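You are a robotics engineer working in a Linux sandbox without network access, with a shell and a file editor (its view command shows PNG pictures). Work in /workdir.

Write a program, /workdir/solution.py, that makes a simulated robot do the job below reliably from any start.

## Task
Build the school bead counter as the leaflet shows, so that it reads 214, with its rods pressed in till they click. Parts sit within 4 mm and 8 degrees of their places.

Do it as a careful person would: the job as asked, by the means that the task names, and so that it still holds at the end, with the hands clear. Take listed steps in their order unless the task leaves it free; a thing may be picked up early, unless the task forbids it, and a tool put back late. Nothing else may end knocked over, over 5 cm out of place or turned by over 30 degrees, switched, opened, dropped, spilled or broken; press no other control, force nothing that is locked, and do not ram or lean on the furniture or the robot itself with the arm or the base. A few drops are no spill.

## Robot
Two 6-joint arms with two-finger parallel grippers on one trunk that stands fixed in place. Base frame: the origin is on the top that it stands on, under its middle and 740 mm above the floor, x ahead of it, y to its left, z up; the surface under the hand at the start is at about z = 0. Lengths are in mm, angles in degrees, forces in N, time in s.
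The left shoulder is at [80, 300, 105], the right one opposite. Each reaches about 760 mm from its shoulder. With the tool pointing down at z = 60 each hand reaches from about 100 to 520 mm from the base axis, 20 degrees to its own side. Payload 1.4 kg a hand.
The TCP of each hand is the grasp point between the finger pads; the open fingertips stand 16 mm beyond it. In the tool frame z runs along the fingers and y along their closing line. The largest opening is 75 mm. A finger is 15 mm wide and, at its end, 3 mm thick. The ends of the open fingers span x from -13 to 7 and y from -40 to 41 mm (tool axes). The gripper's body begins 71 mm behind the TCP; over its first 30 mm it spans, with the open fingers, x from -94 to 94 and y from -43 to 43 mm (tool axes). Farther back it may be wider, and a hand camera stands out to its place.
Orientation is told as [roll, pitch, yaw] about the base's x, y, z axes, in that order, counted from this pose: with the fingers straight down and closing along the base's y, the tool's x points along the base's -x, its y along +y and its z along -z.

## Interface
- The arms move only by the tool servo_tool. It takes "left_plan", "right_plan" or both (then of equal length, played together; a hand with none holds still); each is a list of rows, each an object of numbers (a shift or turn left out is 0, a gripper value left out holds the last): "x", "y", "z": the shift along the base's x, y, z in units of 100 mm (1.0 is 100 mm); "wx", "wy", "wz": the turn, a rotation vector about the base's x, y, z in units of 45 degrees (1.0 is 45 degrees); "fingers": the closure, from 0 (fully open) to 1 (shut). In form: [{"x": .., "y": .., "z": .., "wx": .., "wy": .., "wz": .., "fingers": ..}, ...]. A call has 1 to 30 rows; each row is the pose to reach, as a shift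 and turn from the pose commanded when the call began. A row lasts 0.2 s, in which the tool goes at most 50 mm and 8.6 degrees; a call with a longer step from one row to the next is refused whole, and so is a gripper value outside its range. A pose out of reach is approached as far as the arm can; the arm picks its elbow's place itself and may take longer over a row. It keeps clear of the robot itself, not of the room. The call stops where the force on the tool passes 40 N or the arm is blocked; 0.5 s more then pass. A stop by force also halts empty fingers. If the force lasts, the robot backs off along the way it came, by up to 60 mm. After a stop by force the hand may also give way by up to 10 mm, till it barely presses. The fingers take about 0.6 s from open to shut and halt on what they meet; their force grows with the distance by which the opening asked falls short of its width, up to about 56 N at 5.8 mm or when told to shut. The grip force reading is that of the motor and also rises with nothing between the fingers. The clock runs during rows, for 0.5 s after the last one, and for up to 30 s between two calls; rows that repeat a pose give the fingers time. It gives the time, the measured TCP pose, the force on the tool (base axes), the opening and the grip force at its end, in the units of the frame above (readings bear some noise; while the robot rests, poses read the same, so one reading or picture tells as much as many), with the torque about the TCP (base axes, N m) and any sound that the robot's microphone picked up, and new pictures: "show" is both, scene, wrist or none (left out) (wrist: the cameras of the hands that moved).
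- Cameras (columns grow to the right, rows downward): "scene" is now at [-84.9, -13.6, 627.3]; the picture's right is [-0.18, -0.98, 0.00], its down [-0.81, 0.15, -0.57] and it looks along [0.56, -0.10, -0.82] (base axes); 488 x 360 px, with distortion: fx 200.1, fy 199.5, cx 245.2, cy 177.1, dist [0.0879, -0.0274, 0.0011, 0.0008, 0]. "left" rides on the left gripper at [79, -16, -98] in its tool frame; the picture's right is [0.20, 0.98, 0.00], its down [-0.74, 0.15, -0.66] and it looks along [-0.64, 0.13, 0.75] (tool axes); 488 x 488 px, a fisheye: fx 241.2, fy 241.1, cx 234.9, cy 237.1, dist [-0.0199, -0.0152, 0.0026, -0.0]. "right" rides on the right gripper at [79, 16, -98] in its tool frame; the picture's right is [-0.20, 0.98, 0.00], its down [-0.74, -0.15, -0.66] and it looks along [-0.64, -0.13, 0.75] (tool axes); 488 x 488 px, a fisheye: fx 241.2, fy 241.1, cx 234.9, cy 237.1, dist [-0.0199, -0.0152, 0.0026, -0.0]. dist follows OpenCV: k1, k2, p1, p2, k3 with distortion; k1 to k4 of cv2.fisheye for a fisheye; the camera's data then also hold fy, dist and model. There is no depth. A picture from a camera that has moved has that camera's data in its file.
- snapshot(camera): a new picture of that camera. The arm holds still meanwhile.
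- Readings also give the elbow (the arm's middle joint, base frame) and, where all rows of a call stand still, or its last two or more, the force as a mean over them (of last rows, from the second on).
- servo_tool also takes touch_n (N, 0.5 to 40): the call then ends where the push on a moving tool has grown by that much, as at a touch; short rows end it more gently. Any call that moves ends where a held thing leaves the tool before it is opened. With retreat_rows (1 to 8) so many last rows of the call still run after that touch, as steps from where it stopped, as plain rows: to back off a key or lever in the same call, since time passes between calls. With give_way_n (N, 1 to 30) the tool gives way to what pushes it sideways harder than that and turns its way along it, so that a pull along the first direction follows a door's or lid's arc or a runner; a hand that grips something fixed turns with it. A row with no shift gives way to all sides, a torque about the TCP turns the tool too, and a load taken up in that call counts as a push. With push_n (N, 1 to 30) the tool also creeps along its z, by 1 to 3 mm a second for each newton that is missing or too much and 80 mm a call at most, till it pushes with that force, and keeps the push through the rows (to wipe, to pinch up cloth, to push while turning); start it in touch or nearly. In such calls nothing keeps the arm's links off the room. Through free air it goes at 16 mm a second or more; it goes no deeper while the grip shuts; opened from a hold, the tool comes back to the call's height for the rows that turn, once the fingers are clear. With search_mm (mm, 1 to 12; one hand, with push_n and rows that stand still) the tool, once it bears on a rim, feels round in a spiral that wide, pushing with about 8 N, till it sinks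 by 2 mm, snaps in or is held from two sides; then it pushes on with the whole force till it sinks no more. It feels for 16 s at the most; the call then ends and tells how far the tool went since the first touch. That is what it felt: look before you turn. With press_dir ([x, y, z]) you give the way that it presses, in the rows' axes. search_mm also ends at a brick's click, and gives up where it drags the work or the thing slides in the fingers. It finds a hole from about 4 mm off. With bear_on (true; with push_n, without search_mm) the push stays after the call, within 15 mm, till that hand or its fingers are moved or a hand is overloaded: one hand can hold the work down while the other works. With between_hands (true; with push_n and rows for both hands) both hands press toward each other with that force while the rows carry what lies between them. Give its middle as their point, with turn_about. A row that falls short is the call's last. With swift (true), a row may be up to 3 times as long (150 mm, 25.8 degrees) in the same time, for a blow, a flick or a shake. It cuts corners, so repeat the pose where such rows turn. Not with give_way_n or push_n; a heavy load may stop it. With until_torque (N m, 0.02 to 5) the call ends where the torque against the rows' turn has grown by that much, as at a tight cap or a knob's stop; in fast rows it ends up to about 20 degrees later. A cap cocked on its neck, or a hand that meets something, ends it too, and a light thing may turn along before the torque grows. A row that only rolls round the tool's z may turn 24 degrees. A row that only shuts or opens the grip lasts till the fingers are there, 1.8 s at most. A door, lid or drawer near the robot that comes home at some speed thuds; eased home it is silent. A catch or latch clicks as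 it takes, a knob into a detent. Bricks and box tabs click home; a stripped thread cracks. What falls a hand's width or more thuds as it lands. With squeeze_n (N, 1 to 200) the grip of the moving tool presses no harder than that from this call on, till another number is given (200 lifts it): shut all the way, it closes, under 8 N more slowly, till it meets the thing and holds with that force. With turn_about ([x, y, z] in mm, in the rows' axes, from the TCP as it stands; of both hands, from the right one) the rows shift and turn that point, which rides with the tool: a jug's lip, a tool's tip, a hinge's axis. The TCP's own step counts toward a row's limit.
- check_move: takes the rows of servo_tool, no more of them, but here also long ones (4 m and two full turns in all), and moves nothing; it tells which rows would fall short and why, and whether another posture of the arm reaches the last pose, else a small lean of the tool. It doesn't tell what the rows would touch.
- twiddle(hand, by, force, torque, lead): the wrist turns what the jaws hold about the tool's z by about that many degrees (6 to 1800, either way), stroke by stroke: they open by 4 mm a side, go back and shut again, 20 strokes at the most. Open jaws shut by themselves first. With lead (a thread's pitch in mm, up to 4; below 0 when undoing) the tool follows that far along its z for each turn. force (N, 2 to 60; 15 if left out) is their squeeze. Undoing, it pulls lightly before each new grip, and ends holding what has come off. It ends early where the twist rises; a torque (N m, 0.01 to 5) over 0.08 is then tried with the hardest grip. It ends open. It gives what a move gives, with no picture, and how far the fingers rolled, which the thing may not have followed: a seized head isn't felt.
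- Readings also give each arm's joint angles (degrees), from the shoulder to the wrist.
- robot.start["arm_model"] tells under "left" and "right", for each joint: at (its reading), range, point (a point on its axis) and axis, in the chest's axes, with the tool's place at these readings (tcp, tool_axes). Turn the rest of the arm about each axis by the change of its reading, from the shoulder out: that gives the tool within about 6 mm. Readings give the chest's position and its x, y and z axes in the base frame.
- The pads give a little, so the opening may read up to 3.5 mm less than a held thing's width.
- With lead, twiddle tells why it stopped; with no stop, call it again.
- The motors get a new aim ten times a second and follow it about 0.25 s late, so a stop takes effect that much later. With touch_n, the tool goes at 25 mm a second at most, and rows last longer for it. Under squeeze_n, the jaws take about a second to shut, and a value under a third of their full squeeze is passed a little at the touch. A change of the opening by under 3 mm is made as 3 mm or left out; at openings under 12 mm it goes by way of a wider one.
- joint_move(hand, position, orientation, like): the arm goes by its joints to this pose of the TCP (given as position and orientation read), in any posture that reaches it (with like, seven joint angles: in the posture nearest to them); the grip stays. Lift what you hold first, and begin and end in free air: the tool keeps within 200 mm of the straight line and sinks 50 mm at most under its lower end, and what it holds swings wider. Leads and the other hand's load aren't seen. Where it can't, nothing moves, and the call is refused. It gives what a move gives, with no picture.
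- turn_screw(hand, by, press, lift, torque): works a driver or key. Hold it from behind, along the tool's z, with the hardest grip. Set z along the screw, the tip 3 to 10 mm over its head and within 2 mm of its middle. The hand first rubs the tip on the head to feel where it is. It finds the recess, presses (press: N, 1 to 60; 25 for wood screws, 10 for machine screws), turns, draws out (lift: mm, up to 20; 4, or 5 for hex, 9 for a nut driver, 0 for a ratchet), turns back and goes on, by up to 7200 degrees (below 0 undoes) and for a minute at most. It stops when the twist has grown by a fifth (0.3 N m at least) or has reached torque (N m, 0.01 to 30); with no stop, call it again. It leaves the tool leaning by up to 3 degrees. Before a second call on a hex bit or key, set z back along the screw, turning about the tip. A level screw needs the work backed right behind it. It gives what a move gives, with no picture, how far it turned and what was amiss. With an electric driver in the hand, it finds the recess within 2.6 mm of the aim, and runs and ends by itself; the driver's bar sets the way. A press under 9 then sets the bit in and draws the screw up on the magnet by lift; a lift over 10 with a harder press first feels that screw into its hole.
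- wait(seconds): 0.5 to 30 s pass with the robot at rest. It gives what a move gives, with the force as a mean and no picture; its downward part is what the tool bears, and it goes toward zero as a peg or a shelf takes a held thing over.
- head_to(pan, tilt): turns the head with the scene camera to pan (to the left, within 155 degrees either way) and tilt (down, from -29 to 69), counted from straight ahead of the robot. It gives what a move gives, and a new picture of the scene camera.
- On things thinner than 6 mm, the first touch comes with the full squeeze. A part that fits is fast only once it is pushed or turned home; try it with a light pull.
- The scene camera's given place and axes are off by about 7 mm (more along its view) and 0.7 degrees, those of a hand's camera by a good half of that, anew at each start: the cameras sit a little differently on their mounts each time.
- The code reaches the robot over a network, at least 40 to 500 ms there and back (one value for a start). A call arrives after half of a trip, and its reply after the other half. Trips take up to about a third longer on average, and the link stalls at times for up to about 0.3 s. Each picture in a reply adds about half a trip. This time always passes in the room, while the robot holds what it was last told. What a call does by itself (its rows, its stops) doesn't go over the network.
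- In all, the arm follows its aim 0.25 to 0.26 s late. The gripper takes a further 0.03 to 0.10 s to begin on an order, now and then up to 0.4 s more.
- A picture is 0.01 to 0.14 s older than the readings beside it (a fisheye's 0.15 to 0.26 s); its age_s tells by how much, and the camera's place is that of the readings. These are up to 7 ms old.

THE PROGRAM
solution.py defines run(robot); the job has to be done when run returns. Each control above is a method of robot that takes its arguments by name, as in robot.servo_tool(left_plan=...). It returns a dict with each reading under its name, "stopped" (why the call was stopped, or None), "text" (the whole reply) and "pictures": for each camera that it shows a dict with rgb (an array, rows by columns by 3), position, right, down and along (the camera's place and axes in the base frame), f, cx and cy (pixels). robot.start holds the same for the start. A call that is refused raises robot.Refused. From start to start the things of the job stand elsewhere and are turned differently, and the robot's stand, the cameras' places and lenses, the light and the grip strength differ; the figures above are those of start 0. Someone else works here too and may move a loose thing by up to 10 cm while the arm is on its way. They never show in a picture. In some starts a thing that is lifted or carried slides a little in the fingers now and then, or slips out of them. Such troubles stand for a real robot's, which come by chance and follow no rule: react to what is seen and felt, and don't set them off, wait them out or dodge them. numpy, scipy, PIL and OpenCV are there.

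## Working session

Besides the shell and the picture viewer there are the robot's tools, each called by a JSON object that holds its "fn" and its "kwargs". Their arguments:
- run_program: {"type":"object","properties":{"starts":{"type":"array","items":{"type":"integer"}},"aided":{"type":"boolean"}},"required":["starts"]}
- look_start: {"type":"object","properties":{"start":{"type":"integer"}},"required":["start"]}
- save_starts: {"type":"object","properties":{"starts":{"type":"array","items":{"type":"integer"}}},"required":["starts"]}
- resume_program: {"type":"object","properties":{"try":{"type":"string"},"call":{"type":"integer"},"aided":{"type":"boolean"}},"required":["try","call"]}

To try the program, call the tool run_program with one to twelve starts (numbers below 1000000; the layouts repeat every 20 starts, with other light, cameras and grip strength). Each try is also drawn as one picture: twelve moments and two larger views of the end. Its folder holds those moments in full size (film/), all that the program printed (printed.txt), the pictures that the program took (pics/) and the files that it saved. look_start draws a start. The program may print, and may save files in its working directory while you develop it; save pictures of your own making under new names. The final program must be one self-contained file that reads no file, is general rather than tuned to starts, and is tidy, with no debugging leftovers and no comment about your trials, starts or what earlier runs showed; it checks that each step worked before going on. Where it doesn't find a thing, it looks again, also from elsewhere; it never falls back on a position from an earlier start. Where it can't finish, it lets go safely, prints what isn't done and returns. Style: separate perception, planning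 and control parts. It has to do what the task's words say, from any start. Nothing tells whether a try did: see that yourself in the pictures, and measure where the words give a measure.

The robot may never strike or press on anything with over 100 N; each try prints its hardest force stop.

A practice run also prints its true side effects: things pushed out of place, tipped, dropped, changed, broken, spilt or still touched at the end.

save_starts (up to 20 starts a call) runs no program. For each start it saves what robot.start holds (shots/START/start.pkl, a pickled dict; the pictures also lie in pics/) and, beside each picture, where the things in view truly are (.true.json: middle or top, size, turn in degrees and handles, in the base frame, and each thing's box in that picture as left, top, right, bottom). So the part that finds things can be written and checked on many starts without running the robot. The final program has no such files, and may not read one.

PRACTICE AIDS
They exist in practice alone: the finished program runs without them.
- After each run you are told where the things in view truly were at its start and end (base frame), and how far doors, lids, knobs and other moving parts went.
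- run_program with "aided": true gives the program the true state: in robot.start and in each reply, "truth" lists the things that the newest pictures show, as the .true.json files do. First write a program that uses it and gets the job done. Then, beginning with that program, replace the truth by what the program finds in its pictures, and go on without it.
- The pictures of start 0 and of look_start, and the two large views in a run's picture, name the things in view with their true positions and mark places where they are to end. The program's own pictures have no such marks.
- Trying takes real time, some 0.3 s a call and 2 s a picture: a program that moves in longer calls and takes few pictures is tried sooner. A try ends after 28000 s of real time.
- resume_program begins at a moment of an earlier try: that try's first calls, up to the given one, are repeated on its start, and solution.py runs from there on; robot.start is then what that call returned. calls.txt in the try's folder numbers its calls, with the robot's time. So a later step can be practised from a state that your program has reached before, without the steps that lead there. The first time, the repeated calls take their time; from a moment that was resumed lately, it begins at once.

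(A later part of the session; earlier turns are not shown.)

```bash
cd /workdir; cat src/35_scene.py; cat dev/dbg.py
```

```text
class Scene:
    """Keeps track of the parts: fits them anew in each view, and searches for those that aren't in their place."""
    DRIFT = np.array([0.3, 0.3, 0.0, 0.0, 0.0, 0.15])
    NUDGE = np.array([6.0, 6.0, 0.0, 0.0, 0.0, 3.0])
    ANYWHERE = np.array([40.0, 40.0, 0.0, 0.0, 0.0, 8.0])
    SWAY = np.array([0.0, 0.0, 0.0, 0.08, 0.08, 0.0])
    SLIDE = np.array([4.0, 0.3, 6.0, 0.3, 7.0, 0.0])
    SIGHT = 480.0
    GIVE = 0.8

    def __init__(self, belief):
        self.belief = belief
        self.table, self.base, self.rail = Body(belief), Base(belief), Rail(belief)
        self.bead_tray, self.rod_tray = Tray(belief, "bead tray", 215, 130), Tray(belief, "rod tray", 210, 155)
        self.holder = Holder(belief, self.rod_tray)
        self.rods = [Rod(belief, self.holder) for _ in range(3)]
        self.beads = [Bead(belief, colour) for colour, count in COLUMNS for _ in range(count)]
        self.parts = [self.base, self.bead_tray, self.rod_tray, self.holder, self.rail] + self.rods + self.beads
        self.heaps, self.hems = [], []

    # ---- What is known

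    def obstacles(self, *left_out):
        """The solids of all that stands on the table."""
        standing = [part for part in self.parts if part.known and not part.is_held()]
        return self.heaps + [solid for part in standing if part not in left_out for solid in part.solids()]

    def screens(self, part):
        """The solids that may hide a part, and those against which its edges don't show."""
        others = [other for other in self.parts if other is not part and other.known and not other.root().lost]
        alike = [other for other in others if isinstance(other, Bead) and other.colour == part.colour]
        return tuple([solid for other in group for solid in other.solids()] for group in (others, alike))

    def floor(self, point):
        """The height at which a small thing rests at this point."""
        for part, height in ((self.base, 2 * Base.half[2]), (self.bead_tray, Tray.FLOOR), (self.rod_tray, Tray.FLOOR)):
            if part.known and part.covers(point):
                return height
        return 0.0

    def loose_beads(self, colour):
        return [bead for bead in self.beads if bead.colour == colour and bead.parent is not self.base]

    # ---- What the hands have done and felt

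    @staticmethod
    def _free(part):
        if part.is_held():
            part.parent.load = None
        elif part.parent is not None:
            part.parent.detach(part)

    def grasped(self, arm, part):
        """The arm has shut its fingers on the part, which lines the part up with the pads."""
        local = inverse(arm.pose()) @ part.pose()
        point = np.clip(inverse(local)[:3, 3], -part.spine, part.spine)
        up = unit(local[:3, 2] * [1, 0, 1])
        across = EY if part.is_round else EY * np.sign(local[1, 1])
        axes = np.column_stack([np.cross(across, up), across, up])
        self._free(part)
        part.place(frame(apply(local, point) * [1, 0, 1] - axes @ point, axes), part.HELD_SIGMA, arm, point)
        arm.load = part

    def _felt(self, part, seat, axes, expected):
        """The held part lies at this distance from its seat along each of the axes."""
        miss = expected - axes @ (part.underside() + part.half[2] * EZ - seat.pose()[:3, 3])
        jacobian = axes @ motions(part.twists() - seat.body.twists(), part.underside())
        self.belief.correct(self.belief.save(), jacobian, miss, np.full(len(axes), 0.7 ** -2))

    def _swayed(self, seat):
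        """The rods have some play in their holes: those that were touched may lean anew."""
        for rod in seat.rods():
            rod.place(rod.origin, rod.SEATED_SIGMA, self.base, rod.pivot)

    def missed(self, part, seat):
        """The held part bears on the rim of its seat."""
        self._felt(part, seat, EZ[None], -self.GIVE)
        self._swayed(seat)

    def entered(self, part, seat):
        self._felt(part, seat, np.array([EX, EY]), 0.0)

    def released(self, arm, seat):
        """The arm has let go of its part at a seat."""
        part = arm.load
        if seat.body is self.table:
            self.set_down(part, part.position())
            return
        host = self.base if isinstance(seat.body, Rod) else seat.body
        self._free(part)
        self._swayed(seat)
        host.attach(part, seat.hole)
        host.root().loosen(self.NUDGE / 4)

    def set_down(self, part, point, lost=False):
        """The part is neither held nor in the counter, but rests at about this point."""
        self._free(part)
        part.place(flat_frame([*point[:2], self.floor(point) + part.half[2]], part.heading()), self.NUDGE / 3)
        part.lost = lost

    # ---- Pictures of the head's camera

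    def overview(self, view):
        """Takes rough places for the lost parts from a view of the whole table."""
        self._search_beads(view, WORK_LOW, WORK_HIGH)
        for part in (self.base, self.bead_tray, self.rod_tray, self.rail):
            if part.lost and part.parent is None:
                self._search(view, part, WORK_LOW, WORK_HIGH)

    def first_overview(self, view):
        """Finds the base, the beads with their tray, and the heaps of cloth."""
        self.heaps = [Solid(frame(point), [0.7 * radius, 0.7 * radius, min(125.0, 2.5 * radius)], True)
                      for point, radius in find_cloth(view, 30.0, 25.0)]
        self._search(view, self.base, WORK_LOW, WORK_HIGH)
        spots = [point for colour, count in COLUMNS for point in find_beads(view, colour)[:count]]
        if spots:
            self._search(view, self.bead_tray, *self._region(np.median(spots, 0)))
        self._search_beads(view, WORK_LOW, WORK_HIGH)

    def note_hems(self, view):
        """Notes how far the cloth spreads over the table."""
        self.hems = [Solid(frame(point), [radius, radius, 25.0], True) for point, radius in find_cloth(view, 5.0, 17.0)]

    # ---- Pictures of the hands' cameras

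    def calibrate(self, view):
        """Lines up a hand's camera with the holes and beads; returns whether enough of them matched."""
        marks = [(bead.colour, bead, np.zeros(3)) for bead in self.beads if not bead.lost]
        spots = [(colour, view.project(point)) for colour, _ in COLUMNS for point in find_beads(view, colour)]
        if not self.base.lost:
            marks += [("hole", self.base, self.base.mouth(hole) - 1.4 * EZ) for hole in range(3)]
            spots += [("hole", view.project(point)) for point in find_holes(view, self.base.position())]
        return len(marks) > 2 and match_marks(view, marks, spots) > 2

    def anchor(self, arm):
        """Ties the frame of all poses to an arm: pictures can't tell a shift or turn of everything together."""
        self.belief.freeze(np.r_[arm.shift[:2], arm.offset[0]])

    def observe(self, view, wanted=(), around=None):
        """Fits the parts in sight and searches for lost ones, around a point or their last place.

        Returns the parts that the view confirms.
        """
        confirmed, load, roots = [], view.camera.parent.load, [part.root() for part in wanted]
        if load and self._track_held(view, load):
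            confirmed.append(load)
        for rod in filter(None, self.base.rods):
            rod.loosen(self.SWAY)
        for part in self.parts:
            if part.parent is not None:
                continue
            in_sight = part.known and (part in roots or np.linalg.norm(part.position() - view.eye()) < self.SIGHT)
            found = self._track(view, part) if in_sight else None
            if found is not None:
                part.lost = not found
            sought = part in roots or (found == [] and part in (self.base, self.rod_tray, self.bead_tray))
            if part.lost and sought:
                found = self._search(view, part, *self._region(part.position() if around is None else around))
            confirmed += found or []
            if found and part is self.rod_tray and not self.holder.known:
                confirmed += self._find_holder(view)
        confirmed += self._search_beads(view, *self._region(view.eye(), self.SIGHT))
        if self.base in confirmed and not any(self.base.stacks):
            self.base.sense = np.clip(self.base.sense + read_labels(view, self.base, self.screens(self.base)[0]), -9, 9)
        return confirmed

    def _supports(self, view, part):
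        carried = [other for other in self.parts if other.known and other is not part and other.root() is part]
        return fit_parts(view, [part] + carried, self.screens)

    def _fit(self, view, part):
        """Fits a part with what it carries; returns those whose outlines lie on edges, or None where too little shows."""
        supports = self._supports(view, part)
        if not supports:
            return None
        found = [other for other, support in supports.items() if support >= other.least_support]
        return found if part in found else []

    def _track(self, view, part):
        """Fits a part as lying where it lay, or else as having been nudged."""
        arm, position = view.camera.parent, part.position()
        if isinstance(part, (Bead, Rail)) and abs(self.floor(position) + part.half[2] - position[2]) > 1:
            self.set_down(part, position, part.lost)
        for sigma, slack in ((self.DRIFT, 0.0), (self.NUDGE, 3.0)):
            saved = self.belief.save()
            part.loosen(sigma)
            self.belief.loosen(arm.slack, slack * arm.SLACK_SIGMA)
            found = self._fit(view, part)
            if found:
                return found
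            self.belief.restore(saved)
            if found is None:
                break
        return found

    def _track_held(self, view, part):
        """Fits a held part as it last sat, or else as having slid and turned between the pads."""
        part.loosen(0.3 * part.HELD_SIGMA)
        saved = self.belief.save()
        steady = self._supports(view, part).get(part, 0.0)
        if steady < 0.85:
            fitted = self.belief.save()
            self.belief.restore(saved)
            part.loosen(self.SLIDE)
            if self._supports(view, part).get(part, 0.0) > max(steady + 0.1, 0.6):
                return True
            self.belief.restore(fitted)
        return steady >= part.least_support

    # ---- Searching

    @staticmethod
    def _region(middle, reach=140.0):
        return np.clip(middle[:2] - reach, WORK_LOW, WORK_HIGH - 50), np.clip(middle[:2] + reach, WORK_LOW + 50, WORK_HIGH)

    def _adopt(self, view, part, point, heading):
        """Tries a place for a part whose middle shows at point; a hand's camera has to confirm it."""
        saved, earlier = self.belief.save(), (part.origin, part.parent, part.pivot)
        height = part.half[2] + (self.floor(point) if isinstance(part, (Bead, Rail)) else 0.0)
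        sighted = height if part.is_round else height + part.half[2]
        point = view.eye() + (point - view.eye()) * (sighted - view.eye()[2]) / (point[2] - view.eye()[2])
        part.place(flat_frame([*point[:2], height], heading), self.ANYWHERE)
        pin(view, part, [np.zeros(3)] if part.is_round else [part.half * [sign, 0, 1] for sign in (1, -1)])
        part.lost = False
        found = [part] if view.fingers is None else self._fit(view, part)
        if found:
            part.known = True
            return found
        self.belief.restore(saved)
        part.origin, part.parent, part.pivot = earlier
        part.lost = True
        return []

    def _search(self, view, part, low, high):
        """Searches a region for the base, a tray or the rail."""
        if part.is_round:
            return []
        others = [other for other in (self.base, self.bead_tray, self.rod_tray) if other is not part and not other.lost]
        top = 2 * part.half[2] + (Tray.FLOOR if part is self.rail else 0.0)
        for score, point, heading in find_rectangles(view, part.half, top, part.colour or "wood", low, high, 3.0)[:3]:
            if part.known and abs(wrap(heading - part.heading())) > 90:
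                heading += 180
            taken = part is not self.rail and any(other.covers(point, 30) for other in others)
            found = self._adopt(view, part, point, heading) if score > 0.25 and not taken else []
            if found:
                return found
        return []

    def _search_beads(self, view, low, high):
        """Gives each lost bead a place of its colour that no other bead has; returns those beads."""
        found = []
        for colour, _ in COLUMNS:
            lost = [bead for bead in self.loose_beads(colour) if bead.lost and bead.parent is None]
            taken = [solid for part in self.beads + [self.base] if not part.lost for solid in part.solids()]
            for point in find_beads(view, colour, low, high, taken) if lost else []:
                bead = min(lost, key=lambda bead: np.linalg.norm(bead.position() - point), default=None)
                if bead and self._adopt(view, bead, point, 0.0):
                    lost.remove(bead)
                    found.append(bead)
        return found

    def _find_holder(self, view):
        """Finds on which side of their tray the rods stand; returns them with their holder."""
        def fit(side):
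            self.rod_tray.loosen(self.NUDGE)
            self.holder.place(frame([0, side * Holder.OFF_MIDDLE, Tray.FLOOR + Holder.half[2] - self.rod_tray.half[2]]),
                              [0.3, 0.3, 0.3, 0.0, 0.0, 0.1], self.rod_tray)
            for hole, rod in enumerate(self.rods):
                self.holder.attach(rod, hole)
            return fit_parts(view, [self.holder, self.rod_tray] + self.rods, self.screens).get(self.holder, 0.0)

        saved, supports = self.belief.save(), {}
        for side in (1, -1):
            supports[side] = fit(side)
            self.belief.restore(saved)
        side = max(supports, key=supports.get)
        if supports[side] < max(0.6, supports[-side] + 0.15):
            return []
        fit(side)
        for part in [self.holder] + self.rods:
            part.known, part.lost = True, False
        return [self.holder] + self.rods


# ---------------- development wrapper ----------------
import pickle,time,traceback,builtins
np.set_printoptions(precision=1,suppress=True,linewidth=220)
TR=[];LOG=[];STATE={'truth':None,'t':0,'fits':[],'n':0,'pic':0,'ims':[]}
def tr(*a): TR.append(f'[{len(LOG)-1} {STATE["t"]:.0f}s] '+' '.join(map(str,a)))
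def print(*a): tr('PRINT',*a);builtins.print(f'[{len(LOG)-1}]',*a)
class Logged:
    def __init__(s,robot): s._r=robot;s.start=robot.start;s.Refused=robot.Refused;LOG.append(('start',{},robot.start))
    def __getattr__(s,name):
        def call(**kw):
            rep=getattr(s._r,name)(**kw);small=dict(rep)
            if rep.get('pictures'): small['pictures']={k:{a:b for a,b in v.items() if a!='rgb'} for k,v in rep['pictures'].items()}
            LOG.append((name,kw,small));STATE['t']=rep.get('time_s',STATE['t'])
            if rep.get('pictures'): STATE['truth']=rep.get('truth');STATE['pic']=len(LOG)-1
            if rep.get('heard') or rep.get('stopped'): tr('HEARD',rep.get('heard'),'STOP',rep['stopped'])
            extra=[l for l in rep['text'].split('\n') if l and not l.startswith(('left_','right_','chest','head','time','left joints','right joints','heard'))]
            if extra and name not in('snapshot','check_move'): tr('TEXT',extra)
            return rep
        return call
def overlay(view,scene,gain=110):
    im=np.clip(view.image[...,::-1]*gain*[.75,1,1.16],0,255).astype(np.uint8);sc=2
    im=cv2.resize(im,None,fx=sc,fy=sc,interpolation=cv2.INTER_CUBIC)
    for p in scene.parts:
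        if not p.known: continue
        o=Outline(view,p,*scene.screens(p))
        if len(o.local)==0: continue
        pl,me=o.edges(3.);good=((np.abs(pl)<1.2)&(me>.25)).any(1)
        for u,g in zip(o.start,good):
            x,y=np.round((u+.5)*sc-.5).astype(int)
            if 0<=x<im.shape[1] and 0<=y<im.shape[0]: im[y:y+2,x:x+2]=(0,0,255) if p.lost else (255,255,0) if g else (255,0,255)
    cv2.putText(im,str(len(LOG)-1),(5,40),0,1.3,(0,255,255),3)
    return im
def short(p): return p.colour[0].upper() if isinstance(p,Bead) else {'base':'B','rod':'r','rail':'RL','bead tray':'bt','rod tray':'rt','rod holder':'H'}.get(p.name,'f')
_fit_parts=fit_parts
def fit_parts(view,parts,*a):
    S=_fit_parts(view,parts,*a)
    if S: STATE['fits'].append('/'.join(f'{short(p)}{"*" if isinstance(p.parent,Arm) else ""}{"" if S[p]>=p.least_support else "!"}{min(99,100*S[p]):.0f}' for p in parts if p in S))
    return S
TN={'base':'bead counter base','rod':'wooden counter rod','rail':'blue top rail','bead tray':'white bead tray','rod tray':'white rod tray'}
def true_of(p):
    T=STATE['truth'] or [];T=T.get('things',T) if isinstance(T,dict) else T
    c=[np.array(t['centre'],float) for t in T if t['name']==TN.get(p.name,p.name)]
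    return min(c,key=lambda c:np.linalg.norm(c-p.position())) if c else None
def hook(cls,name,after,before=None):
    f=getattr(cls,name)
    def g(self,*a,**k):
        if before: before(self,*a,**k)
        r=f(self,*a,**k)
        if after: after(self,r,*a,**k)
        return r
    setattr(cls,name,g)
def seen(self,r,view,wanted=(),around=None):
    out='look '+' '.join(STATE['fits']);STATE['fits']=[]
    ps=list(wanted)+[p for p in self.parts if isinstance(p.parent,Arm)]
    for p in ps:
        t=true_of(p);out+=f' | {short(p)} {p.position()}'+('' if t is None else f' e{p.position()-t}')
        if isinstance(p.parent,(Arm,Base)): out+=f' {"held" if isinstance(p.parent,Arm) else "seat"} {self.belief.mean[p.block]}'
    tr(out,'sense',self.base.sense);cv2.imwrite(f'o{len(LOG)-1:03d}.jpg',overlay(view,self),[1,85])
hook(Scene,'observe',seen)
def over(self,r,view):
    tr('overview',[(short(p),p.position()[:2].round().tolist()) for p in self.parts if not p.lost and p.parent is None]);cv2.imwrite(f'o{len(LOG)-1:03d}.jpg',overlay(view,self),[1,85])
hook(Scene,'overview',over);hook(Scene,'first_overview',over)
hook(Scene,'calibrate',lambda s,r,v:tr('calibrate',r))
def desc(arm,P):
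    lean=np.degrees(np.arctan2(-P[2,0],-P[2,2]));h=bearing(np.cross(P[:3,1],EZ))
    return f'{arm.side[0]} {P[:3,3].round()} L{lean:.0f} d{wrap(h-bearing(P[:3,3]-arm.foot)):.0f} m{arm.margin(P):.0f}'
hook(Worker,'pick',None,lambda s,g:tr('PICK',g.part.name,desc(g.arm,g.pose()),'o',g.opening))
hook(Worker,'drag',None,lambda s,g:tr('DRAG',g.part.name,g.arm.side,g.pose()[:3,3],'z',g.pose()[:3,2]*100,'x',g.pose()[:3,0]*100,'way',g.way))
def chosen(s,r,options,lee=None):
    tr('chosen',type(r).__name__,r and desc(r.arm,r.pose()),r and round(r.score,1),lee,'rejected',STATE.pop('rej',0))
hook(Worker,'first_in_reach',chosen)
def cleared(s,r,readings): STATE['rej']=STATE.get('rej',0)+(not r)
hook(Hand,'clears_robot',cleared)
hook(Worker,'put_down',None,lambda s,h,pl:tr('PUT DOWN',[p.pose()[:3,3].round() for p in pl[:4]]))
hook(Worker,'go_to_lookout',lambda s,r,hs,t,f=None:tr('lookout',r and desc(r.arm,r.arm.pose()),'at',t))
hook(Scene,'grasped',lambda s,r,arm,p:tr('grasped',arm.opening,p.origin[:3,3],p.origin[:3,2]*57.3))
def rel(p,seat): return apply(inverse(seat.pose()),p.underside()+p.half[2]*EZ)
hook(Scene,'missed',None,lambda s,p,seat:tr('MISSED',rel(p,seat)))
hook(Scene,'entered',None,lambda s,p,seat:tr('entered',rel(p,seat)))
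hook(Assembly,'attempt',None,lambda s,name,a:tr('==',name))
def force(h): return np.array(next(r for n,k,r in LOG[::-1] if h.side+'_contact_force' in r)[h.side+'_contact_force'])
hook(Hand,'push',lambda h,r,pose,stride,F=0:tr('push',F,'rest',h.arm.pose()[:3,3]-pose[:3,3],'F',force(h),'w',h.arm.opening))
def settled(h,r,pose,tol,point=(0,0,0)):
    m=apply(pose,point)-apply(h.arm.pose(),point)
    if np.linalg.norm(m*[1,1,.6])>tol: tr('unsettled',m,round(gap_between(pose,h.arm.pose())[1],1),'F',force(h))
hook(Hand,'settle',settled)
def followed(h,r,poses,*a,**k):
    d,w=gap_between(poses[-1],h.arm.pose())
    if d>9 or w>3: tr('lag',round(d,1),round(w,1),h.arm.pose()[:3,3]-poses[-1][:3,3],'F',force(h))
hook(Hand,'follow',followed)
EV=[];DEPTH=[0]
def enc(sc,x):
    if isinstance(x,View): return ('view',x.fingers.parent.side if x.fingers else 'scene',STATE['pic'],x.fingers and x.fingers.parent.opening)
    if isinstance(x,Arm): return ('arm',x.side)
    if isinstance(x,Part): return ('part',sc.parts.index(x))
    if isinstance(x,Seat): return ('seat',type(x).__name__,-1 if x.body is sc.table else sc.parts.index(x.body),x.local,x.depth,x.hole)
    if isinstance(x,tuple): return ('tuple',[enc(sc,y) for y in x])
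    return ('raw',x)
def record(name):
    f=getattr(Scene,name)
    def g(self,*a,**k):
        if not DEPTH[0]: EV.append((name,len(LOG)-1,[enc(self,x) for x in a],k))
        DEPTH[0]+=1
        try: return f(self,*a,**k)
        finally: DEPTH[0]-=1
    setattr(Scene,name,g)
for _n in 'grasped missed entered released set_down overview first_overview note_hems calibrate anchor observe'.split(): record(_n)
hook(Arm,'moved_to',lambda s,r,reading:EV.append(('moved',len(LOG)-1,s.side,reading)))
_run=run
def run(robot):
    t0=time.time()
    try: _run(Logged(robot))
    except Exception: print(traceback.format_exc())
    finally:
        builtins.print('calls',len(LOG),'pics',sum(n=='snapshot' for n,k,r in LOG),'cpu %.0f'%time.process_time())
        open('trace.txt','w').write('\n'.join(TR)+'\n');pickle.dump(LOG,open('log.pkl','wb'));pickle.dump(EV,open('events.pkl','wb'))
```

```bash
cd /workdir; grep -n "DRAG\|PUT DOWN\|PRINT" runs/013_*/trace.txt | cut -c1-220
```

```text
runs/013_start16/trace.txt:125:[207 385s] PRINT threading a green bead: the green bead lies otherwise than planned
runs/013_start16/trace.txt:174:[311 567s] PRINT threading a green bead: the left arm is held up
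runs/013_start16/trace.txt:176:[313 569s] PRINT threading a green bead: the left arm is held up
runs/013_start16/trace.txt:178:[315 572s] PRINT threading a green bead: the left arm is held up
runs/013_start16/trace.txt:180:[317 574s] PRINT threading a green bead: the left arm is held up
runs/013_start16/trace.txt:182:[319 577s] PRINT threading a green bead: the left arm is held up
runs/013_start16/trace.txt:184:[321 579s] PRINT threading a green bead: the left arm is held up
runs/013_start16/trace.txt:186:[323 582s] PRINT threading a green bead: the left arm is held up
runs/013_start16/trace.txt:188:[325 584s] PRINT threading a green bead: the left arm is held up
runs/013_start16/trace.txt:189:[325 584s] PRINT Not done: threading a green bead, and the steps after it.
runs/013_start16/trace.txt:192:[327 587s] PRINT clearing the hands: the left arm is held up
runs/013_start16/trace.txt:194:[329 589s] PRINT clearing the hands: the left arm is held up
runs/013_start16/trace.txt:196:[331 592s] PRINT clearing the hands: the left arm is held up
runs/013_start16/trace.txt:198:[333 594s] PRINT clearing the hands: the left arm is held up
runs/013_start16/trace.txt:200:[335 597s] PRINT clearing the hands: the left arm is held up
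runs/013_start16/trace.txt:202:[337 599s] PRINT clearing the hands: the left arm is held up
runs/013_start16/trace.txt:204:[339 602s] PRINT clearing the hands: the left arm is held up
runs/013_start16/trace.txt:206:[341 604s] PRINT clearing the hands: the left arm is held up
runs/013_start16/trace.txt:207:[341 604s] PRINT Not done: clearing the hands.
runs/013_start19/trace.txt:149:[308 442s] DRAG green bead left [164.6 287.3  32.2] z [-32.1  11.7 -94. ] x [-14.5  97.4  17.1] way [48.3 12.9  0. ]
runs/013_start19/trace.txt:185:[390 578s] PRINT The bead counter is built and reads 214.
runs/013_start21/trace.txt:173:[318 564s] PRINT The bead counter is built and reads 214.
runs/013_start22/trace.txt:203:[404 706s] PRINT The bead counter is built and reads 214.
runs/013_start23/trace.txt:77:[131 202s] DRAG red bead left [114.2 230.   31.9] z [ -9.2  52.2 -84.8] x [-92.6  26.7  26.5] way [ -0. -75.   0.]
runs/013_start23/trace.txt:80:[136 215s] PRINT threading a red bead: the left arm is held up
runs/013_start23/trace.txt:84:[153 226s] DRAG red bead left [127.  235.   28.7] z [-69.5   0.  -71.9] x [ -0. 100.   0.] way [  -0. -100.    0.]
runs/013_start23/trace.txt:194:[372 577s] PRINT The bead counter is built and reads 214.
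runs/013_start24/trace.txt:180:[324 478s] PRINT The bead counter is built and reads 214.
runs/013_start25/trace.txt:174:[315 450s] PRINT The bead counter is built and reads 214.
runs/013_start29/trace.txt:78:[153 251s] PRINT threading a red bead: the red bead lies otherwise than planned
runs/013_start29/trace.txt:86:[163 277s] PRINT threading a red bead: there is no way to grip the red bead
runs/013_start29/trace.txt:93:[170 293s] PRINT threading a red bead: there is no way to grip the red bead
runs/013_start29/trace.txt:100:[177 319s] PRINT threading a red bead: there is no way to grip the red bead
runs/013_start29/trace.txt:107:[184 345s] PRINT threading a red bead: there is no way to grip the red bead
runs/013_start29/trace.txt:114:[191 374s] PRINT threading a red bead: there is no way to grip the red bead
runs/013_start29/trace.txt:121:[198 402s] PRINT threading a red bead: there is no way to grip the red bead
runs/013_start29/trace.txt:128:[205 430s] PRINT threading a red bead: there is no way to grip the red bead
runs/013_start29/trace.txt:129:[205 430s] PRINT Not done: threading a red bead, and the steps after it.
runs/013_start36/trace.txt:175:[305 414s] PRINT threading a green bead: the left hand doesn't get to its place
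runs/013_start36/trace.txt:177:[307 416s] PRINT threading a green bead: the left arm is held up
runs/013_start36/trace.txt:179:[309 418s] PRINT threading a green bead: the left arm is held up
runs/013_start36/trace.txt:181:[311 420s] PRINT threading a green bead: the left arm is held up
runs/013_start36/trace.txt:183:[313 422s] PRINT threading a green bead: the left arm is held up
runs/013_start36/trace.txt:185:[315 423s] PRINT threading a green bead: the left arm is held up
runs/013_start36/trace.txt:187:[317 425s] PRINT threading a green bead: the left arm is held up
runs/013_start36/trace.txt:189:[319 427s] PRINT threading a green bead: the left arm is held up
runs/013_start36/trace.txt:190:[319 427s] PRINT Not done: threading a green bead, and the steps after it.
runs/013_start36/trace.txt:193:[321 429s] PRINT clearing the hands: the left arm is held up
runs/013_start36/trace.txt:195:[323 431s] PRINT clearing the hands: the left arm is held up
runs/013_start36/trace.txt:197:[325 432s] PRINT clearing the hands: the left arm is held up
runs/013_start36/trace.txt:199:[327 434s] PRINT clearing the hands: the left arm is held up
runs/013_start36/trace.txt:201:[329 436s] PRINT clearing the hands: the left arm is held up
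runs/013_start36/trace.txt:203:[331 438s] PRINT clearing the hands: the left arm is held up
runs/013_start36/trace.txt:205:[333 440s] PRINT clearing the hands: the left arm is held up
runs/013_start36/trace.txt:207:[335 442s] PRINT clearing the hands: the left arm is held up
runs/013_start36/trace.txt:208:[335 442s] PRINT Not done: clearing the hands.
runs/013_start39/trace.txt:46:[69 111s] PRINT pressing in a rod: the rod hasn't clicked
runs/013_start39/trace.txt:57:[86 132s] PRINT pressing in a rod: the rod hasn't clicked
runs/013_start39/trace.txt:100:[166 224s] PRINT pressing in a rod: the rod doesn't go in
runs/013_start39/trace.txt:145:[256 324s] PRINT pressing in a rod: the rod doesn't go in
runs/013_start39/trace.txt:190:[348 423s] PRINT pressing in a rod: the rod doesn't go in
runs/013_start39/trace.txt:234:[444 522s] PRINT pressing in a rod: the rod doesn't go in
runs/013_start39/trace.txt:276:[525 608s] PRINT pressing in a rod: the rod hasn't clicked
runs/013_start39/trace.txt:318:[614 704s] PRINT pressing in a rod: the rod hasn't clicked
runs/013_start39/trace.txt:319:[614 704s] PRINT Not done: pressing in a rod, and the steps after it.
runs/013_start39/trace.txt:321:[615 706s] PUT DOWN [array([ 260., -340.,  105.]), array([ 260., -285.,  105.])]
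runs/013_start39/trace.txt:364:[696 794s] PRINT clearing the hands: the rod doesn't go in
runs/013_start39/trace.txt:365:[699 797s] PUT DOWN [array([ 260., -340.,  105.]), array([ 260., -285.,  105.])]
runs/013_start43/trace.txt:61:[98 155s] PRINT pressing in a rod: the rod hasn't clicked
runs/013_start43/trace.txt:72:[116 180s] PRINT pressing in a rod: the rod hasn't clicked
runs/013_start43/trace.txt:84:[139 211s] PRINT pressing in a rod: the rod hasn't clicked
runs/013_start43/trace.txt:95:[157 236s] PRINT pressing in a rod: the rod hasn't clicked
runs/013_start43/trace.txt:106:[176 262s] PRINT pressing in a rod: the rod hasn't clicked
runs/013_start43/trace.txt:122:[207 308s] PRINT threading a red bead: the red bead lies otherwise than planned
runs/013_start43/trace.txt:145:[249 375s] PRINT threading a red bead: the red bead has fallen off
runs/013_start43/trace.txt:172:[294 448s] PRINT threading a red bead: the red bead has fallen off
runs/013_start43/trace.txt:200:[337 529s] PRINT threading a red bead: the red bead has fallen off
runs/013_start43/trace.txt:222:[396 594s] DRAG red bead left [122.9 228.   31.9] z [ -9.2  52.2 -84.8] x [-92.6  26.7  26.5] way [ -0. -75.   0.]
runs/013_start43/trace.txt:225:[401 628s] PRINT threading a red bead: the left arm is held up
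runs/013_start43/trace.txt:230:[416 650s] PRINT threading a red bead: the left arm is held up
runs/013_start43/trace.txt:235:[430 668s] PRINT threading a red bead: the left arm is held up
runs/013_start43/trace.txt:240:[444 687s] PRINT threading a red bead: the left arm is held up
runs/013_start43/trace.txt:245:[458 705s] PRINT threading a red bead: the left arm is held up
runs/013_start43/trace.txt:251:[472 723s] PRINT threading a red bead: the left arm is held up
runs/013_start43/trace.txt:256:[486 742s] PRINT threading a red bead: the left arm is held up
runs/013_start43/trace.txt:261:[500 760s] PRINT threading a red bead: the left arm is held up
runs/013_start43/trace.txt:262:[500 760s] PRINT Not done: threading a red bead, and the steps after it.
runs/013_start6/trace.txt:93:[164 270s] DRAG yellow bead left [127.1 234.1  32.6] z [-40.6  34.1 -84.8] x [-88.4   8.9  45.9] way [100.   0.   0.]
runs/013_start6/trace.txt:187:[347 536s] PRINT The bead counter is built and reads 214.
```

```bash
cd /workdir; sed -n 1,62p runs/013_start39/trace.txt | cut -c1-260
```

```text
[0 0s] == finding the parts
[0 0s] overview [('B', [205.0, -89.0]), ('bt', [227.0, 158.0]), ('R', [132.0, 203.0]), ('R', [198.0, 112.0]), ('G', [179.0, 295.0]), ('G', [257.0, 248.0]), ('G', [255.0, 136.0]), ('G', [255.0, 88.0])]
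[3 12s] lookout l [171. 212. 218.] L27 d1 m6 at [212.8 180.6   9.2]
[4 12s] calibrate True
[4 12s] look f*99 f*98 B99 bt99 R83 R99 G79 G91 G99 G99 Y99 sense -3.0
[7 23s] lookout r [ 173. -132.  219.] L21 d-1 m8 at [200.3 -90.9  15. ]
[8 23s] calibrate True
[8 23s] look B99 bt96 R94 Y74 G86 G99 sense -3.0
[8 23s] == reading the labels
[8 23s] == pressing in a rod
[9 23s] overview [('B', [197.0, -92.0]), ('bt', [221.0, 155.0]), ('rt', [285.0, -334.0]), ('RL', [198.0, -334.0]), ('R', [129.0, 197.0]), ('R', [192.0, 107.0]), ('Y', [192.0, 155.0]), ('G', [177.0, 289.0]), ('G', [251.0, 240.0]), ('G', [249.0, 131.0]), ('G', [
[10 35s] lookout r [ 237. -326.  215.] L20 d1 m7 at [ 285.1 -334.1    6.5]
[11 35s] look B94 rt!30 rt!30 rt95 H51/rt92/r!32/r!20/r!22 H88/rt92/r75/r78/r79 H88/rt92/r75/r78/r79 RL99 | rt [ 223.4 -343.3    6.5] e[ 0.4 -3.3 -8.5] sense -3.0
[12 35s] chosen Grip r [ 266. -287.  126.] L10 d-2 m21 75.4 [10.0] rejected 0
[12 35s] PICK rod r [ 266. -287.  126.] L10 d-2 m21 o 34
[15 41s] look B!54 B99 rt92/H98/r79/r90/r73 RL99 | rt [ 223.2 -342.2    6.5] e[ 0.2 -2.2 -8.5] sense -3.0
[17 44s] look B98 rt92/H98/r88/r88/r68 RL99 | rt [ 223.4 -341.6    6.5] e[ 0.4 -1.6 -8.5] sense -4.0
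[19 47s] grasped 8.7 [ 8.9  0.  44. ] [-12.8  -0.  -55.9]
[20 47s] chosen Stance r [227. -59. 150.] L13 d5 m21 26.2 None rejected 0
[23 52s] look r*94 B!30 B99 bt91 R99 R88 Y73 G90 G99 G98 | B [193.7 -93.5  15. ] e[3.7 3.5 0. ] | r [228.3 -60.7 160.8] e[ 3.3  4.3 -0.2] held [ 0.1 -0.1  0.1 -0.3 -0.4  0.1] sense -4.0
[25 55s] look r*93 B95 bt94 R99 R81 Y72 G85 G98 G98 | B [193.1 -94.1  15. ] e[3.1 2.9 0. ] | r [234.9 -50.5 124.8] e[2.9 4.5 1.8] held [ 0.1 -0.1  0.3 -0.2 -0.6  0.1] sense -4.0
[27 57s] look r*83 r*87 B97 bt89 R99 R85 Y78 G90 G83 G94 G94 | B [193.  -94.3  15. ] e[3.  2.7 0. ] | r [234.2 -52.5 108.1] e[3.2 4.5 0.1] held [ 0.5 -0.1  0.7 -0.3 -0.6  0.1] sense -4.0
[34 64s] push 0 rest [-0.9 -1.1  6.1] F [-0.2  0.7  3.2] w 8.7
[34 64s] entered [-0.4  0.2 -6.9]
[35 66s] push 17.0 rest [-1.8 -0.9  2.8] F [ 0.4  1.2 16.2] w 8.7
[36 68s] HEARD snap STOP None
[36 68s] push 25.0 rest [-1.2 -0.2 -3.2] F [-0.2  0.  21.7] w 8.7
[40 72s] look B98/r95 bt91 R99 R90 Y77 G98 G99 G99 | r [234.8 -52.9  85. ] e[ 1.8  2.1 -0. ] seat [-0.8  0.1 -0.  -0.1 -0.6  0. ] sense -4.0
[40 72s] == pressing in a rod
[41 72s] chosen Grip r [ 263. -344.  125.] L12 d-2 m23 75.6 [10.0] rejected 0
[41 72s] PICK rod r [ 263. -344.  125.] L12 d-2 m23 o 34
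[44 79s] look rt84/H97/r76/r49 RL99 | rt [ 220.9 -342.4    6.5] e[-2.1 -2.4 -8.5] sense -4.0
[46 82s] look rt86/H98/r89/r!44 RL98 | rt [ 220.7 -342.2    6.5] e[-2.3 -2.2 -8.5] sense -4.0
[48 84s] grasped 8.7 [ 8.6  0.  44.3] [-13.1   0.  -55.8]
[49 84s] chosen Stance r [191. -97. 150.] L13 d2 m20 26.3 None rejected 0
[52 91s] look r*75 r*92 B99 bt94 rt99/H99 R99 R90 Y78 G94 G94 | B [189.3 -96.5  15. ] e[-0.7  0.5  0. ] | r [ 187.7 -103.3  158.7] e[-2.3 -3.3 -1.3] held [ 4.4  0.2  0.9  0.  -4.4 -0. ] sense -4.0
[54 93s] look r*92 B99/r90 bt90 rt99/H99 R99 R92 Y78 G94 G92 | B [189.  -96.4  15. ] e[-1.   0.6  0. ] | r [189.  -96.4 124.7] e[-3.  -3.4  0.7] held [ 5.   0.5  0.6  0.1 -4.6 -0. ] sense -4.0
[56 95s] look r*95 B98/r94 bt91 rt99/H99 R99 R90 Y77 G90 G94 G92 | B [189.1 -96.6  15. ] e[-0.9  0.4  0. ] | r [188.1 -96.9 111.2] e[-3.9 -3.9  0.2] held [ 5.8  0.6  0.   0.2 -4.8 -0. ] sense -4.0
[63 102s] unsettled [ 0.3  0.8 -0.3] 0.5 F [0.3 0.2 0.3]
[64 104s] push 0 rest [-0.9 -0.2  5.7] F [-0.6  0.1  3. ] w 8.7
[64 104s] entered [ 0.1 -0.1 -7.3]
[65 106s] push 17.0 rest [-2.3 -1.2  6. ] F [-0.4  1.5 18.4] w 8.7
[66 107s] push 25.0 rest [-2.8 -2.8  1.5] F [ 0.4  1.4 23.6] w 8.7
[67 109s] push 33.0 rest [-3.2 -3.   0.8] F [-0.6  1.1 29.7] w 8.7
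[69 111s] look r*89 B98 bt96 rt99 R94 R94 Y83 G85 G98 G96 | B [188.9 -96.6  15. ] e[-1.1  0.4  0. ] | r [187.5 -98.1  91.8] e[-4.5 -4.1 -0.2] held [ 6.   0.8 -0.4  0.2 -5.1 -0. ] | r [187.5 -98.1  91.8] e[-4.5 -4.1 -0.2] held [ 6.   0.8 -0.4  0.2 -5.1 -0. ] se
[69 111s] PRINT pressing in a rod: the rod hasn't clicked
[72 114s] chosen Stance r [188. -88. 150.] L8 d45 m14 23.9 None rejected 0
[74 117s] look r*78 r*79 B99/r88 bt99 G!29 G96 G87 | B [188.1 -97.1  15. ] e[0.1 2.9 0. ] | r [191.6 -95.4 159.9] e[ 0.6 -6.4 -0.1] held [ 5.8  0.8 -0.9  0.4 -5.6 -0.1] sense -4.0
[76 120s] look r*94 B98/r88 bt99 G88 G71 | B [187.6 -97.9  15. ] e[-0.4  2.1  0. ] | r [187.4 -97.2 123.4] e[ 0.4 -4.2  0.4] held [ 6.1  0.9 -0.9  0.4 -5.5 -0.1] sense -4.0
[78 121s] look r*86 B98/r85 G88 G81 | B [187.4 -98.2  15. ] e[-0.6  1.8  0. ] | r [187.1 -98.2 110. ] e[ 0.1 -5.2  1. ] held [ 6.3  0.9 -0.9  0.5 -5.6 -0.1] sense -4.0
[81 125s] push 0 rest [-0.8 -1.7  6.6] F [0.  0.4 5.7] w 8.7
[81 125s] entered [-0.2 -0.5 -6.5]
[82 127s] push 17.0 rest [-2.2 -3.   6.8] F [ 0.   0.6 20.1] w 8.7
[83 129s] push 25.0 rest [-2.6 -3.7  2.6] F [ 0.2 -0.1 23.3] w 8.7
[84 130s] push 33.0 rest [-3.1 -3.9  1.8] F [-0.3  1.2 34.6] w 8.7
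[86 132s] look r*84 r*92 B97/r83 G92 G89 | B [186.9 -98.4  15. ] e[-1.1  1.6  0. ] | r [ 186.4 -100.4   92.5] e[-0.6 -4.4 -0.5] held [ 6.1  0.9 -0.3  0.6 -5.6 -0.1] | r [ 186.4 -100.4   92.5] e[-0.6 -4.4 -0.5] held [ 6.1  0.9 -0.3  0.6 -5.6 -0.1] sense -4.0
[86 132s] PRINT pressing in a rod: the rod hasn't clicked
[89 135s] chosen Stance r [ 195. -102.  151.] L8 d-72 m11 22.4 None rejected 0
[92 142s] look r*86 B99/r96 bt99 rt90/H97/r92 RL98 R94 Y97 G99 G98 | B [ 184.6 -102.9   15. ] e[-1.4  0.1  0. ] | r [185.8 -91.9 161.9] e[-5.2  2.1 -0.1] held [ 5.5  0.8 -0.4  0.8 -6.1 -0.2] sense -4.0
[94 145s] look r*91 B99/r95 bt99 rt86/H99/r90 RL99 R99 G99 G99 | B [ 184.3 -103.2   15. ] e[-1.7 -0.2  0. ] | r [ 184.4 -104.4  123.6] e[-5.6  1.6  0.6] held [ 5.6  0.7 -0.2  0.8 -6.  -0.1] sense -4.0
[96 147s] look r*78 r*90 B97/r92 bt99 rt80/H99/r87 RL98 R99 G99 G99 | B [ 184.1 -103.2   15. ] e[-1.9 -0.2  0. ] | r [ 186.9 -105.2  112.3] e[-4.1  0.8  2.3] held [ 2.7  0.4 -2.2  1.1 -8.3 -0.2] sense -4.0
[102 154s] push 0 rest [-1.4 -1.2 14.2] F [ 3.2 -0.9 11.3] w 8.7
```

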